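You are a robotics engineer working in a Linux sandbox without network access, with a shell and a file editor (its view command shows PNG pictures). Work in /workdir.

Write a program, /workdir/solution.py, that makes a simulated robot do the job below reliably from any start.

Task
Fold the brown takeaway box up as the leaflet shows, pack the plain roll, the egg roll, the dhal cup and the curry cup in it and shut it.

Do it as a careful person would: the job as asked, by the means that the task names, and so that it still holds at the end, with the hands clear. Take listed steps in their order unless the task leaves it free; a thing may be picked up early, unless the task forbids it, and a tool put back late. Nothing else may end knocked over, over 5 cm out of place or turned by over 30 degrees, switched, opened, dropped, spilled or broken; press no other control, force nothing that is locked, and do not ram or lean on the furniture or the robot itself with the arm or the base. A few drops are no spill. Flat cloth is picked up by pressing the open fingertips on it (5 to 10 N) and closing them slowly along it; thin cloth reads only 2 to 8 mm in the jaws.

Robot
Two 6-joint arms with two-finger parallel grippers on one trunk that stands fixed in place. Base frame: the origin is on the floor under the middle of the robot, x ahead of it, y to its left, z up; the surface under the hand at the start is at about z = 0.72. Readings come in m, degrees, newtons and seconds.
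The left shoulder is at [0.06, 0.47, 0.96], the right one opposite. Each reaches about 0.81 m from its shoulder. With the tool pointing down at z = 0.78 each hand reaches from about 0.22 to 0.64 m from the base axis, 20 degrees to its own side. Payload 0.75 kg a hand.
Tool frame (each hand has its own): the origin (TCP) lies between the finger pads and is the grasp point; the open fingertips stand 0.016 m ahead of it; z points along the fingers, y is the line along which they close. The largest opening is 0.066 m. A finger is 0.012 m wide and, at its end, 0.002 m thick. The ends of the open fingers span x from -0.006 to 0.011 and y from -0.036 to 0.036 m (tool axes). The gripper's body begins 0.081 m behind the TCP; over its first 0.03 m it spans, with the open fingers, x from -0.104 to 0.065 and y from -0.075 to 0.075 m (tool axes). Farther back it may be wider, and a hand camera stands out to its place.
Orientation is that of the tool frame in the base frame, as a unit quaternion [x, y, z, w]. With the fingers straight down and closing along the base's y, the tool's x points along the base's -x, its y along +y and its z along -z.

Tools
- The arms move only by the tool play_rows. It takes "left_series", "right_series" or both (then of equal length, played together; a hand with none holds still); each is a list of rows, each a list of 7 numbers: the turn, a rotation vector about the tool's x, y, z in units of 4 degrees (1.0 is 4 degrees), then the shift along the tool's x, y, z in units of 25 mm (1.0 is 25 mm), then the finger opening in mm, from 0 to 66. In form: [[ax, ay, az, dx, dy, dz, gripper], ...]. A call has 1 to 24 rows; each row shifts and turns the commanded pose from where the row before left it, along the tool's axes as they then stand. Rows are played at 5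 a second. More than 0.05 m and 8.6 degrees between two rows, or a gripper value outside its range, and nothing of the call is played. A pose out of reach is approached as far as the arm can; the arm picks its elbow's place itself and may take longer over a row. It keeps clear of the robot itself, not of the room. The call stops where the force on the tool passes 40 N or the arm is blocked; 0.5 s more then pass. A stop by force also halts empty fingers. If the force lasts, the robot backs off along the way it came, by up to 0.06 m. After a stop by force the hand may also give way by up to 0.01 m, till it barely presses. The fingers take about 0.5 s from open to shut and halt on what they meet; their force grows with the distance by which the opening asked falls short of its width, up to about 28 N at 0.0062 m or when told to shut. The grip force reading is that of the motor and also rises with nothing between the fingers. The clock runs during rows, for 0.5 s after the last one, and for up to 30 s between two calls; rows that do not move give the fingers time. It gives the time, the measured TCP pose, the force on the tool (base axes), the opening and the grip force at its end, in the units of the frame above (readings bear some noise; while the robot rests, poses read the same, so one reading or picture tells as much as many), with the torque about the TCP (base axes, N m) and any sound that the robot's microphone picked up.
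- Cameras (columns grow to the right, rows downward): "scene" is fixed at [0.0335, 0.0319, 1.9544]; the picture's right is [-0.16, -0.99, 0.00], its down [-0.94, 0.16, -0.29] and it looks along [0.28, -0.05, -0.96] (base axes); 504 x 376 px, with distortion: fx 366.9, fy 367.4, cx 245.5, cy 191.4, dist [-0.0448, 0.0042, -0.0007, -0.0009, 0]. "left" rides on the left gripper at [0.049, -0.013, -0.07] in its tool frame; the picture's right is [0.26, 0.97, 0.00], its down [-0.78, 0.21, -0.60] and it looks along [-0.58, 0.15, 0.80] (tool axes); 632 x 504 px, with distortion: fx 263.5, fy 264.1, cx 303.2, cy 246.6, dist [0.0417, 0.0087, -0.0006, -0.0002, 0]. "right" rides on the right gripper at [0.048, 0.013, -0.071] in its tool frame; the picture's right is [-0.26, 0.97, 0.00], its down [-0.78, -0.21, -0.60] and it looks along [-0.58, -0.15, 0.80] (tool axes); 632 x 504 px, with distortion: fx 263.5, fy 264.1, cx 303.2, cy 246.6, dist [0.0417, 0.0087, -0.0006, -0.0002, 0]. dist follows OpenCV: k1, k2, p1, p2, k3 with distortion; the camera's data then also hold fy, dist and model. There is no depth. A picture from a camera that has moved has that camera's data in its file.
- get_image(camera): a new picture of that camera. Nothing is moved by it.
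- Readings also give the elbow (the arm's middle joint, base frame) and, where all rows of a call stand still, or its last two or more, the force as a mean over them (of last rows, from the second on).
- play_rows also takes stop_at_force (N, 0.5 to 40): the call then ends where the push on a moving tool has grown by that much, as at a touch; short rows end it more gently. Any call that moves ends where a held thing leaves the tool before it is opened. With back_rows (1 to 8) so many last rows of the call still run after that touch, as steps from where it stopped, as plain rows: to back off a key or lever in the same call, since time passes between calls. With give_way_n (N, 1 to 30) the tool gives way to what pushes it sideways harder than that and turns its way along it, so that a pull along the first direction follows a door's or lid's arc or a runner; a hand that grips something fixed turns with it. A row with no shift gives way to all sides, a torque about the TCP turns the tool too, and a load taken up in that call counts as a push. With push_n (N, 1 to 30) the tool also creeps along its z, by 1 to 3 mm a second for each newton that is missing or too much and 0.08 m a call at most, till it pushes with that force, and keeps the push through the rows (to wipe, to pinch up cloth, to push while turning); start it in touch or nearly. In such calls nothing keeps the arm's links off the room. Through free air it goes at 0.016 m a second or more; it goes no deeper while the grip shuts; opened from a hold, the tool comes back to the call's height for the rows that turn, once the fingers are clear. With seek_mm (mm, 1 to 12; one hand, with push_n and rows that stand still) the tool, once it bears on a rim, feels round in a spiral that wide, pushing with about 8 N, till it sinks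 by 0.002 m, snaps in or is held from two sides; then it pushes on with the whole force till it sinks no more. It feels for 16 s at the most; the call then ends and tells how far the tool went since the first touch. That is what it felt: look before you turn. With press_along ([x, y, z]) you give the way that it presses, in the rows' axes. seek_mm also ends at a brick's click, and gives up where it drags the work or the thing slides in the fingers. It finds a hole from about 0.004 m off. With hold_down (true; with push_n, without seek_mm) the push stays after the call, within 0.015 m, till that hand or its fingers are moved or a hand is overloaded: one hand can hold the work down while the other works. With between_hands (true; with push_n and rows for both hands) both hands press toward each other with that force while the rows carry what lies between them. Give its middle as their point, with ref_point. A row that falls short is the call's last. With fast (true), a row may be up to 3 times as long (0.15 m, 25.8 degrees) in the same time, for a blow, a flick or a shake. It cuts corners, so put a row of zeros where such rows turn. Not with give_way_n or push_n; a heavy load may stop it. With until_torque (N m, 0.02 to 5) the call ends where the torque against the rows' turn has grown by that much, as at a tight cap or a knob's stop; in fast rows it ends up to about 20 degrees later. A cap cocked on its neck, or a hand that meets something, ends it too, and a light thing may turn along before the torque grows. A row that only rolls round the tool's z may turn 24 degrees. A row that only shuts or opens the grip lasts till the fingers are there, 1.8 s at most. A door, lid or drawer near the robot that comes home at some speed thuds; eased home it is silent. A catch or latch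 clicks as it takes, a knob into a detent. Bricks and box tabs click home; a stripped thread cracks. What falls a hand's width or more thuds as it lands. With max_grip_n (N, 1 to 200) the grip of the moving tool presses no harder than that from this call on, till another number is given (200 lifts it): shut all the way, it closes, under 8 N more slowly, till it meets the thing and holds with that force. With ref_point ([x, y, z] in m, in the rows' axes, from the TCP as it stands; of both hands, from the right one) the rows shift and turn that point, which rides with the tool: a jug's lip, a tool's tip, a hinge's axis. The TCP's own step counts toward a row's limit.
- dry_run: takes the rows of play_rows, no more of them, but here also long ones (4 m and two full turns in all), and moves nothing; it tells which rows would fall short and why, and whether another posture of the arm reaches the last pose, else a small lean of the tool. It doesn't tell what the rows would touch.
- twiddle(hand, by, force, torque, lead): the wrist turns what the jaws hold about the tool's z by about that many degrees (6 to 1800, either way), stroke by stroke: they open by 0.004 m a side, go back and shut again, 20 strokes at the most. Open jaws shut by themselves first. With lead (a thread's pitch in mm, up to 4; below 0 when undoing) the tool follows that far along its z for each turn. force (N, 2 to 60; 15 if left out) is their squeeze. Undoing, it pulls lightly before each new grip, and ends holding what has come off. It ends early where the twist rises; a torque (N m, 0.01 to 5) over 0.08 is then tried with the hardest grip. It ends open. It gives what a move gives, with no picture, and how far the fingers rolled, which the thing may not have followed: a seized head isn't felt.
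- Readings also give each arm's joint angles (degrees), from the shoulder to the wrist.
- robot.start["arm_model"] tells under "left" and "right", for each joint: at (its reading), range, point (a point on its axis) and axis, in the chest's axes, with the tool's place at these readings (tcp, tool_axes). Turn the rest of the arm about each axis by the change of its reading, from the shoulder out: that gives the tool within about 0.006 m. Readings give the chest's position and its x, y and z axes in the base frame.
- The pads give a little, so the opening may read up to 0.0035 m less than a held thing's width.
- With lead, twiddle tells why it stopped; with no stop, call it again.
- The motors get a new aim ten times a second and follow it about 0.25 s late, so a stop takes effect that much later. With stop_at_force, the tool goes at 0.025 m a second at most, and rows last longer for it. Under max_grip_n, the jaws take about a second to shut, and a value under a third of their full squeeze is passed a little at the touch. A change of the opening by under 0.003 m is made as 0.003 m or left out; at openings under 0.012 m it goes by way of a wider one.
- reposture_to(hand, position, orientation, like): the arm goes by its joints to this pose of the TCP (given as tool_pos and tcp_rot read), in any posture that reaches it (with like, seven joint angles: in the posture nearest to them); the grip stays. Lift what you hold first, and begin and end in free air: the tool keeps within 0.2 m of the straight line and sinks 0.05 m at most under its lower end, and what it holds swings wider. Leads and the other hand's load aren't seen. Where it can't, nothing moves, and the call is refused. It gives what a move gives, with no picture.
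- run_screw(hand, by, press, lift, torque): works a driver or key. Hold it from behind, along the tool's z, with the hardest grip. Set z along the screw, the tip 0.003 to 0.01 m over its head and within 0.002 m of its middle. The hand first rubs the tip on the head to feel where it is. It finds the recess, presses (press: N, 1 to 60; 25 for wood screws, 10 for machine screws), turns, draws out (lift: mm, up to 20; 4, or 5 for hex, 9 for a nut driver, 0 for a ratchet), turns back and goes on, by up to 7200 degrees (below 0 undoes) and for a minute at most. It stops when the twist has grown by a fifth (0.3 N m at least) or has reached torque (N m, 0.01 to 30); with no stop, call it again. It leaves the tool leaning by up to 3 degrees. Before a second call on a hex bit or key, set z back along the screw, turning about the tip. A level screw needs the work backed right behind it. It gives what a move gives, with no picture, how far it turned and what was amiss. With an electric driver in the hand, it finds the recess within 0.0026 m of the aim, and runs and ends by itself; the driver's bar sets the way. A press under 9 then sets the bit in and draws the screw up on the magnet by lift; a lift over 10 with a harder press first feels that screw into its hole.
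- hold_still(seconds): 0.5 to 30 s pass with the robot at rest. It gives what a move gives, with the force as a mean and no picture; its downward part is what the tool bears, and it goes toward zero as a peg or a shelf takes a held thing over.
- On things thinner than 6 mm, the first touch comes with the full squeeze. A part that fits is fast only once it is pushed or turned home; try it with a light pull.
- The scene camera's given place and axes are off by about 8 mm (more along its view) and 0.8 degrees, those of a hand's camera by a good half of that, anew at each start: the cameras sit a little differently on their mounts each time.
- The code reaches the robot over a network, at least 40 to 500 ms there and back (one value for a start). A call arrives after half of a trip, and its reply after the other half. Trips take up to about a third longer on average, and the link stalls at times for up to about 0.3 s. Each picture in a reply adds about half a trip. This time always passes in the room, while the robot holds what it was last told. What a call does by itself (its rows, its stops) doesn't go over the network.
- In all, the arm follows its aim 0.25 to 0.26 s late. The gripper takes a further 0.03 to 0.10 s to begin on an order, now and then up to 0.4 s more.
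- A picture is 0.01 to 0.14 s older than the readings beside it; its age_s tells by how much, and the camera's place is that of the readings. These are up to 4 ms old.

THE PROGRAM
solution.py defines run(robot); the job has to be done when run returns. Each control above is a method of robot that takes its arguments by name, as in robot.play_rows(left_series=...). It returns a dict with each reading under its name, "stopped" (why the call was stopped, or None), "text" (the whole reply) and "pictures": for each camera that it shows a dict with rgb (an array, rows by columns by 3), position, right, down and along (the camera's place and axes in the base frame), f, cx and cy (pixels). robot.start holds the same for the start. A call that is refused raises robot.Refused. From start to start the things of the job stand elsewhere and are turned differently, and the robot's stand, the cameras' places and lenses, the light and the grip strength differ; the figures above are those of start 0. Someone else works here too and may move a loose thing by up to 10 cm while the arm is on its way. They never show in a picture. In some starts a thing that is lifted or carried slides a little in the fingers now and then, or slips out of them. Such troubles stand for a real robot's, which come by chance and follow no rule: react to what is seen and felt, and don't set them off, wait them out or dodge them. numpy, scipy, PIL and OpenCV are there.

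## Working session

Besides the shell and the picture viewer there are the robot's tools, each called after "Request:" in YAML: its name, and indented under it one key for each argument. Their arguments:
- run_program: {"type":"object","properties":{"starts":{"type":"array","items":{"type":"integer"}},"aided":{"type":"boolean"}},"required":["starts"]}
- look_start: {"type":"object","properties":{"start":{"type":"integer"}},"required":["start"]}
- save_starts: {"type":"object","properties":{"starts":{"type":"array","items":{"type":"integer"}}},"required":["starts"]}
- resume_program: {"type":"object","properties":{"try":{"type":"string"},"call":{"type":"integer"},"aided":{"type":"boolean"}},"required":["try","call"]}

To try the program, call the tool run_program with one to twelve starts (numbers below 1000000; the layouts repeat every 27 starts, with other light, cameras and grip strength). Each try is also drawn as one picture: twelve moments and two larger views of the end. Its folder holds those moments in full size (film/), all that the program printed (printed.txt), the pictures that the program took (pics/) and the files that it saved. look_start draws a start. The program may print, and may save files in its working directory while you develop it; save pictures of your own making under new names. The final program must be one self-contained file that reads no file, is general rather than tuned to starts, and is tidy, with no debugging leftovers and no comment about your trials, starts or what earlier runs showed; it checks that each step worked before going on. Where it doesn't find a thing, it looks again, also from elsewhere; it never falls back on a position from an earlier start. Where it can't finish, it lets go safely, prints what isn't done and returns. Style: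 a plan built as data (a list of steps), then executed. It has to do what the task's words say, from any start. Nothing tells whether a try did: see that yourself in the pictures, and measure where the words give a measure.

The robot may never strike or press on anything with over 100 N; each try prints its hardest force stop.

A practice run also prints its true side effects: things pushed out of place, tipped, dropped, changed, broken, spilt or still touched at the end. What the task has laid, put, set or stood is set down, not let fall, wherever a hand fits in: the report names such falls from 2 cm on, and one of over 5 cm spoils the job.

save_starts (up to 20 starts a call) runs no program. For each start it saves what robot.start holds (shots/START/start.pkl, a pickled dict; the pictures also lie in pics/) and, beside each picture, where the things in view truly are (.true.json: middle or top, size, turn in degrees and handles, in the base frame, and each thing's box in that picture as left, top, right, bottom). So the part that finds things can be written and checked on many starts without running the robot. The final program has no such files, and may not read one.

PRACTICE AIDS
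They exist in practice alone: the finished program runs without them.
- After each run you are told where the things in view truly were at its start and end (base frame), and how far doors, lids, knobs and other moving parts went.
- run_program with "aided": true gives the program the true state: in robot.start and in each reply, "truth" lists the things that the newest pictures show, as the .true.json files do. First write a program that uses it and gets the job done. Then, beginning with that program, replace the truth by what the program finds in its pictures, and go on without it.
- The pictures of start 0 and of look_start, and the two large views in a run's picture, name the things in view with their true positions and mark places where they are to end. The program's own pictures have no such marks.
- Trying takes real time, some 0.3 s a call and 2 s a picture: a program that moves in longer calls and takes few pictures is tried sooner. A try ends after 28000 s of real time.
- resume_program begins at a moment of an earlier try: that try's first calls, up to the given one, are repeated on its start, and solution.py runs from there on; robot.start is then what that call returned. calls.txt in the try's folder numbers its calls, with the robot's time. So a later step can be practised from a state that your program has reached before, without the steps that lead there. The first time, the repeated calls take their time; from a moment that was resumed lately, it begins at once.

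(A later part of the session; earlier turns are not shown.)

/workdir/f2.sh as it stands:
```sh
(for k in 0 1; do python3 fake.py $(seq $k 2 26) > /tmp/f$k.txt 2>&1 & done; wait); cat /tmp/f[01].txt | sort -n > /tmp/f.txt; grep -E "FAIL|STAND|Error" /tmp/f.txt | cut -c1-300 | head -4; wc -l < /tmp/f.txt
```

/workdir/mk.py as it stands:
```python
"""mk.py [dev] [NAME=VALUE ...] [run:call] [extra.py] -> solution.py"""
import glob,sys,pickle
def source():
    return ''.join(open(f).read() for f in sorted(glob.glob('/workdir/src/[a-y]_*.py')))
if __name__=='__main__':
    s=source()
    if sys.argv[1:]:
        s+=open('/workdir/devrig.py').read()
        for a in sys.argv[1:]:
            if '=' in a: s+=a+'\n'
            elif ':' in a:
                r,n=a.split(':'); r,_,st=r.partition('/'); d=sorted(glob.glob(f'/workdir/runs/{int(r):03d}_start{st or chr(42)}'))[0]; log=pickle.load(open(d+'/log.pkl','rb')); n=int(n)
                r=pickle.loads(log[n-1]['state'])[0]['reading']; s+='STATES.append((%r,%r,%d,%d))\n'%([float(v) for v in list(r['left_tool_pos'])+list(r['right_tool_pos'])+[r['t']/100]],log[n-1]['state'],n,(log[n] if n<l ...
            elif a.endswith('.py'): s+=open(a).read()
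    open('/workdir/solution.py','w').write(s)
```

```bash
cd /workdir && cat src/f_rig.py
```

```text
# ---------------------------------------------------------------- moving and looking

FRICTION = np.radians([0.35, 0.75, 0.43, 0.18, 0.18, 0.34])  # how far each joint trails its command
STIFFNESS = np.array([90.0, 300.0, 220.0, 30.0, 75.0, 15.0])  # N m per radian
OPEN, BENT_ELBOW = 0.066, np.radians(30)


class Trouble(Exception):
    """A step did not go as it should."""


class Stopped(Trouble):
    """The robot ended a move by itself."""


def line(A, B, step=0.03, degrees=7.0):
    """Frames from A (left out) to B."""
    six = gap(A, B)
    count = int(max(np.linalg.norm(six[:3]) / step, np.degrees(np.linalg.norm(six[3:])) / degrees)) + 1
    return [A @ nudge(six * (k + 1) / count) for k in range(count)]


def row(six, opening):
    """A step and an opening in the units of play_rows."""
    return np.r_[np.degrees(six[3:]) / 4, six[:3] / 0.025, np.clip(opening, 0, OPEN) * 1000].tolist()


def stopped_row(why):
    """The row in which a call was stopped."""
    found = re.search(r"row (\d+)", why)
    return int(found.group(1)) if found else 24


def tip_at(R, point, local=TIP):
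    """The tool's frame with these axes that puts a point of the tool on the given one."""
    return frame(R, np.asarray(point, float) - R @ local)


def raised(T, height):
    return frame(p=UP * height) @ T


def pointing(way, elevation):
    """Tool axes that point along a level way and this steeply down, with the camera underneath."""
    return tool_axes(way * np.cos(np.radians(elevation)) - UP * np.sin(np.radians(elevation)), np.cross(UP, way))


class Rig:
    """The robot, moved by where its tools truly are to be."""

    def __init__(self, robot):
        self.robot, self.reading, self.belief = robot, robot.start, Belief()
        self.opening = {hand: robot.start[hand + "_width"] for hand in HANDS}
        self.aim, self.sent, self.heading, self.sag = {}, {}, {}, {}
        self.food, self.edge, self.clicks, self.tints = {}, 0.0, 0, {}
        for hand in HANDS:
            self.take_stock(hand)

    def take_stock(self, hand):
        """Goes on from where an arm stands, after the start or a stop."""
        self.aim[hand], self.sent[hand] = self.joints(hand), links(hand, self.joints(hand))[0]
        self.heading[hand], self.sag[hand] = np.zeros(6), np.radians([0, 0.4, -0.3, 0, 0, 0])

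    def joints(self, hand):
        return joints_of(self.reading, hand)

    def width(self, hand):
        return self.reading[hand + "_width"]

    def force(self, hand):
        return np.array(self.reading[hand + "_force"])

    def tool(self, hand):
        return self.belief.tool(hand, self.joints(hand))

    def aimed(self, hand):
        return self.belief.tool(hand, self.aim[hand])

    def solve(self, hand, poses, near=None):
        """Joint readings along these true poses, or None where one is out of reach."""
        offset = self.belief.x[OFFSETS[hand]]
        path = [self.aim[hand] if near is None else near]
        for T in poses:
            q = solve_joints(hand, T, path[-1] + offset)
            if q is None or joint_room(q - offset) < 1.5:
                return None
            path.append(q - offset)
        return path[1:]

    def course(self, hand, poses, opening=None, force=(0, 0, 0), at=TIP):
        """Stations through true poses, bearing on the point `at` of the tool with the force."""
        path = self.solve(hand, poses)
        if path is None:
            raise Trouble(f"the {hand} hand does not reach there")
        forces = np.broadcast_to(force, (len(poses), 3))
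        wrenches = [np.r_[F, np.cross(T[:3, :3] @ at, F)] for T, F in zip(poses, forces)]
        return self.stations(hand, path, opening, wrenches)

    def stations(self, hand, path, opening=None, wrenches=None):
        """For each set of joint angles: these, the way the joints move, the pose to command and the opening."""
        openings = np.broadcast_to(self.opening[hand] if opening is None else opening, len(path))
        stations, last, heading = [], self.aim[hand], self.heading[hand]
        for k, q in enumerate(path):
            heading, last = np.clip(heading + (q - last) / np.radians(0.1), -1, 1), q
            give = 0 if wrenches is None else jacobian(hand, q).T @ wrenches[k] / STIFFNESS
            stations.append((q, heading, links(hand, q - self.sag[hand] + FRICTION * heading + give)[0], openings[k]))
        return stations

    def drive(self, courses, carrying=False, **options):
        """Plays equally long lists of stations, one list for each hand that moves."""
        done, total, slips = 0, len(next(iter(courses.values()))), 0
        while done < total:
            rows, owners, sent = {hand: [] for hand in courses}, [], dict(self.sent)
            for k in range(done, total):
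                count = max(len(line(sent[hand], course[k][2], 0.048, 8.4)) for hand, course in courses.items())
                if owners and len(owners) + count > 24:
                    break
                for hand, course in courses.items():
                    start, whole = sent[hand], gap(sent[hand], course[k][2])
                    for T in (start @ nudge(whole * (n + 1) / count) for n in range(count)):
                        six, sent[hand] = gap(sent[hand], T), T
                        rows[hand].append(row(six, course[k][3]))
                owners += [k] * count
            self.reading = self.robot.play_rows(**{hand + "_series": rows[hand] for hand in courses}, **options)
            self.clicks += self.reading["text"].count("click")
            why = self.reading["stopped"] or "".join(re.findall(r"out of reach.*", self.reading["text"]))
            if why:
                done, slips = owners[min(stopped_row(why), len(owners)) - 1], slips + 1
                for hand, course in courses.items():
                    self.take_stock(hand)
                    self.opening[hand] = course[done][3]
                if carrying or slips > 4 or "left the tool" not in why:
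                    raise Stopped(f"a move was stopped: {why}")
            else:
                done = owners[-1] + 1
                for hand, course in courses.items():
                    self.aim[hand], self.heading[hand], self.sent[hand], self.opening[hand] = course[done - 1]

    def play(self, hand, poses, opening=None, force=(0, 0, 0), at=TIP, **options):
        self.drive({hand: self.course(hand, poses, opening, force, at)}, **options)

    def follow(self, hand, path, opening=None, **options):
        self.drive({hand: self.stations(hand, path, opening)}, **options)

    def miss(self, hand):
        """How far the fingertips stand off their aim."""
        return apply(self.tool(hand), TIP) - apply(self.aimed(hand), TIP)

    def trim(self, hand):
        """Learns from a move through free air how far the joints come to rest off their aim."""
        error = self.joints(hand) - self.aim[hand]
        error = error * 0.75 / max(1, np.abs(error).max() / 0.06, np.linalg.norm(self.miss(hand)) / 0.014)
        self.aim[hand], self.sag[hand] = self.aim[hand] + error, self.sag[hand] + error

    def insist(self, hand, again, way, allowed):
        """Presses harder till the fingertips are that little short of their aim along a way. Tells whether they are."""
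        for _ in range(3):
            if -self.miss(hand) @ way < allowed or np.linalg.norm(self.force(hand)) > 25:
                break
            self.trim(hand)
            again()
        return -self.miss(hand) @ way < 2 * allowed

    def go(self, hand, T, opening=None, step=0.03, degrees=7.0, **options):
        self.play(hand, line(self.aimed(hand), T, step, degrees), opening, **options)

    def grip(self, hand, opening, rows=3, **options):
        self.follow(hand, [self.aim[hand]] * rows, opening, **options)

    def wait(self, seconds):
        self.reading = self.robot.hold_still(seconds=seconds)

    def posture(self, hand, poses):
        """The joints at the first of these poses from which all are reached with most room, and that room."""
        best, poses = (None, -1.0), poses[:1] + [T for A, B in zip(poses, poses[1:]) for T in line(A, B, 0.06, 12.0)]
        for roll in (-2.0, 2.0):
            path = self.solve(hand, poses, np.array([0, 0, np.pi / 2, 0, np.pi / 2, roll]))
            if path is not None and np.abs(np.diff(path, axis=0)).max(initial=0) < 0.8:
                best = max(best, (path[0], min(map(joint_room, path))), key=lambda option: option[1])
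        return best

    def choose(self, hand, options, poses):
        """The first of the options whose poses leave the joints good room, else the roomiest."""
        best = (None, 0.0)
        for option in options:
            room = self.posture(hand, poses(option))[1]
            if room > 10:
                return option
            best = max(best, (option, room), key=lambda pair: pair[1])
        if best[0] is None:
            raise Trouble(f"the {hand} hand does not reach there")
        return best[0]

    def travel(self, hand, T, opening=None, clear=0.13, **options):
        """Goes up, over and down to a pose; the fingertips pass this high over the table."""
        def above(T, share=1.0):
            return raised(T, share * max(0.0, TABLE + clear - apply(T, TIP)[2]))

        def lifted(q):
            """The way up from these joint angles, as far as it is needed and does not stretch the arm."""
            T = self.belief.tool(hand, q)
            for share in (1, 0.8, 0.6, 0.4, 0.2):
                path = self.solve(hand, line(T, above(T, share)), q)
                if path and path[-1][2] > min(q[2], BENT_ELBOW) - 0.01:
                    return path
            return [q]

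        q, _ = self.posture(hand, [above(T), T])
        if q is None:
            raise Trouble(f"the {hand} hand does not reach there")
        up = lifted(self.aim[hand])
        count = int(np.abs(q - up[-1]).max() / np.radians(6.5)) + 1
        over = [lifted(p)[-1] for p in np.linspace(up[-1], q, count + 1)[1:]]
        path = up + over + self.solve(hand, line(above(T), T), q)
        openings = np.full(len(path), self.opening[hand] if opening is None else opening)
        openings[:len(up)] = self.opening[hand]
        self.follow(hand, path, openings, **options)
        self.trim(hand)
        self.belief.loosen(hand)

    def park(self, hand):
        """Takes a hand to its own side, out of the scene camera's way."""
        place = tip_at(pointing(X_AXIS, 90), (0.33, np.sign(SHOULDERS[hand][1]) * 0.58, TABLE + 0.26))
        if np.linalg.norm(gap(self.aimed(hand), place)[:3]) > 0.06:
            self.travel(hand, place, OPEN, 0.24)

    def view(self, hand, target, options):
        """Turns a hand's camera on a point; an option is a level way to look, the tool's elevation and a distance."""
        def pose(option):
            way, elevation, distance = option
            sighted = self.belief.mounts[hand][:3, 3] + distance * unit([-0.36, 0, 0.93])
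            return tip_at(pointing(unit(way), elevation), target, sighted)

        self.travel(hand, pose(self.choose(hand, options, lambda option: [pose(option)])), OPEN, 0.16)

    def picture(self, camera):
        picture = Picture(self.robot.get_image(camera=camera)["pictures"][camera])
        picture.joints = None if camera == "scene" else self.joints(camera)
        picture.tints = self.tints.setdefault(camera, [])
        if camera in self.belief.mounts:
            picture.hide(finger_mask(picture, self.belief.mounts[camera], self.width(camera)))
        return picture

    def eye(self, camera, picture):
        return self.belief.eye(camera, picture, picture.joints)

    def glance(self, camera, moved=None, picture=None, reaches=(0.0,), least=GOOD_MATCH):
        """Fits the box to a picture and tells whether it fits; `moved` gives where worked creases should rest."""
        for name, angle in (moved or {}).items():
            doubt = 20 if abs(angle - self.belief.angles()[name]) > 6 else 7
            self.belief.expect(name, angle, max(self.belief.doubt(name), doubt))
        picture = picture or self.picture(camera)
        return any(self.belief.see_box(camera, picture, picture.joints, reach, least) for reach in reaches)

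    def look(self, camera, moved=None, picture=None, reach=0.0):
        if not self.glance(camera, moved, picture, (reach, 0.04), FAIR_MATCH):
            raise Trouble("the box does not show as it should")

    def review(self, moved=None, camera="left"):
        """Looks at the box after handling it; from higher up if it does not show well from where the hand is."""
        if self.opening[camera] < 0.055:
            self.grip(camera, OPEN)
        self.belief.unsettle()
        near = self.picture(camera)
        fits = self.glance(camera, moved, near, least=SURE_MATCH)
        if not fits or any(self.belief.doubt(name) > 4 for name in moved or ()):
            self.belief.unsettle(0.02, 8)
            self.overlook(camera)
            self.look(camera, reach=0.08)
            self.glance(camera, picture=near)

    def overlook(self, hand):
        middle = self.belief.box()[:3, 3]
        way = (middle - SHOULDERS[hand]) * (1, 1, 0)
        self.view(hand, middle, [(way, elevation, 0.33) for elevation in (95, 85, 75, 65, 55, 45)])
```

```bash
cd /workdir && python3 mk.py && bash f2.sh && awk 'length>120' solution.py | wc -l && cp solution.py old/solution90.py && cp -r src old/src90 && python3 mk.py dev TRIES=2 && tail -5 solution.py
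```

```text
27
0
    SPY.flush(); print(f'== end (after #{len(SPY.log)}, {_time.time() - t0:.0f}s)', ' '.join(f'{short(k)}={SPY.ang(k):.0f}' for k in CREASES))
    for k, e in enumerate(SPY.log[:-1]):
        if e['kind'] == 'pic' and SPY.log[k + 1]['kind'] == 'pic' and 0: e.pop('state', None)
    pickle.dump(SPY.log, open('log.pkl', 'wb'))
TRIES=2
```

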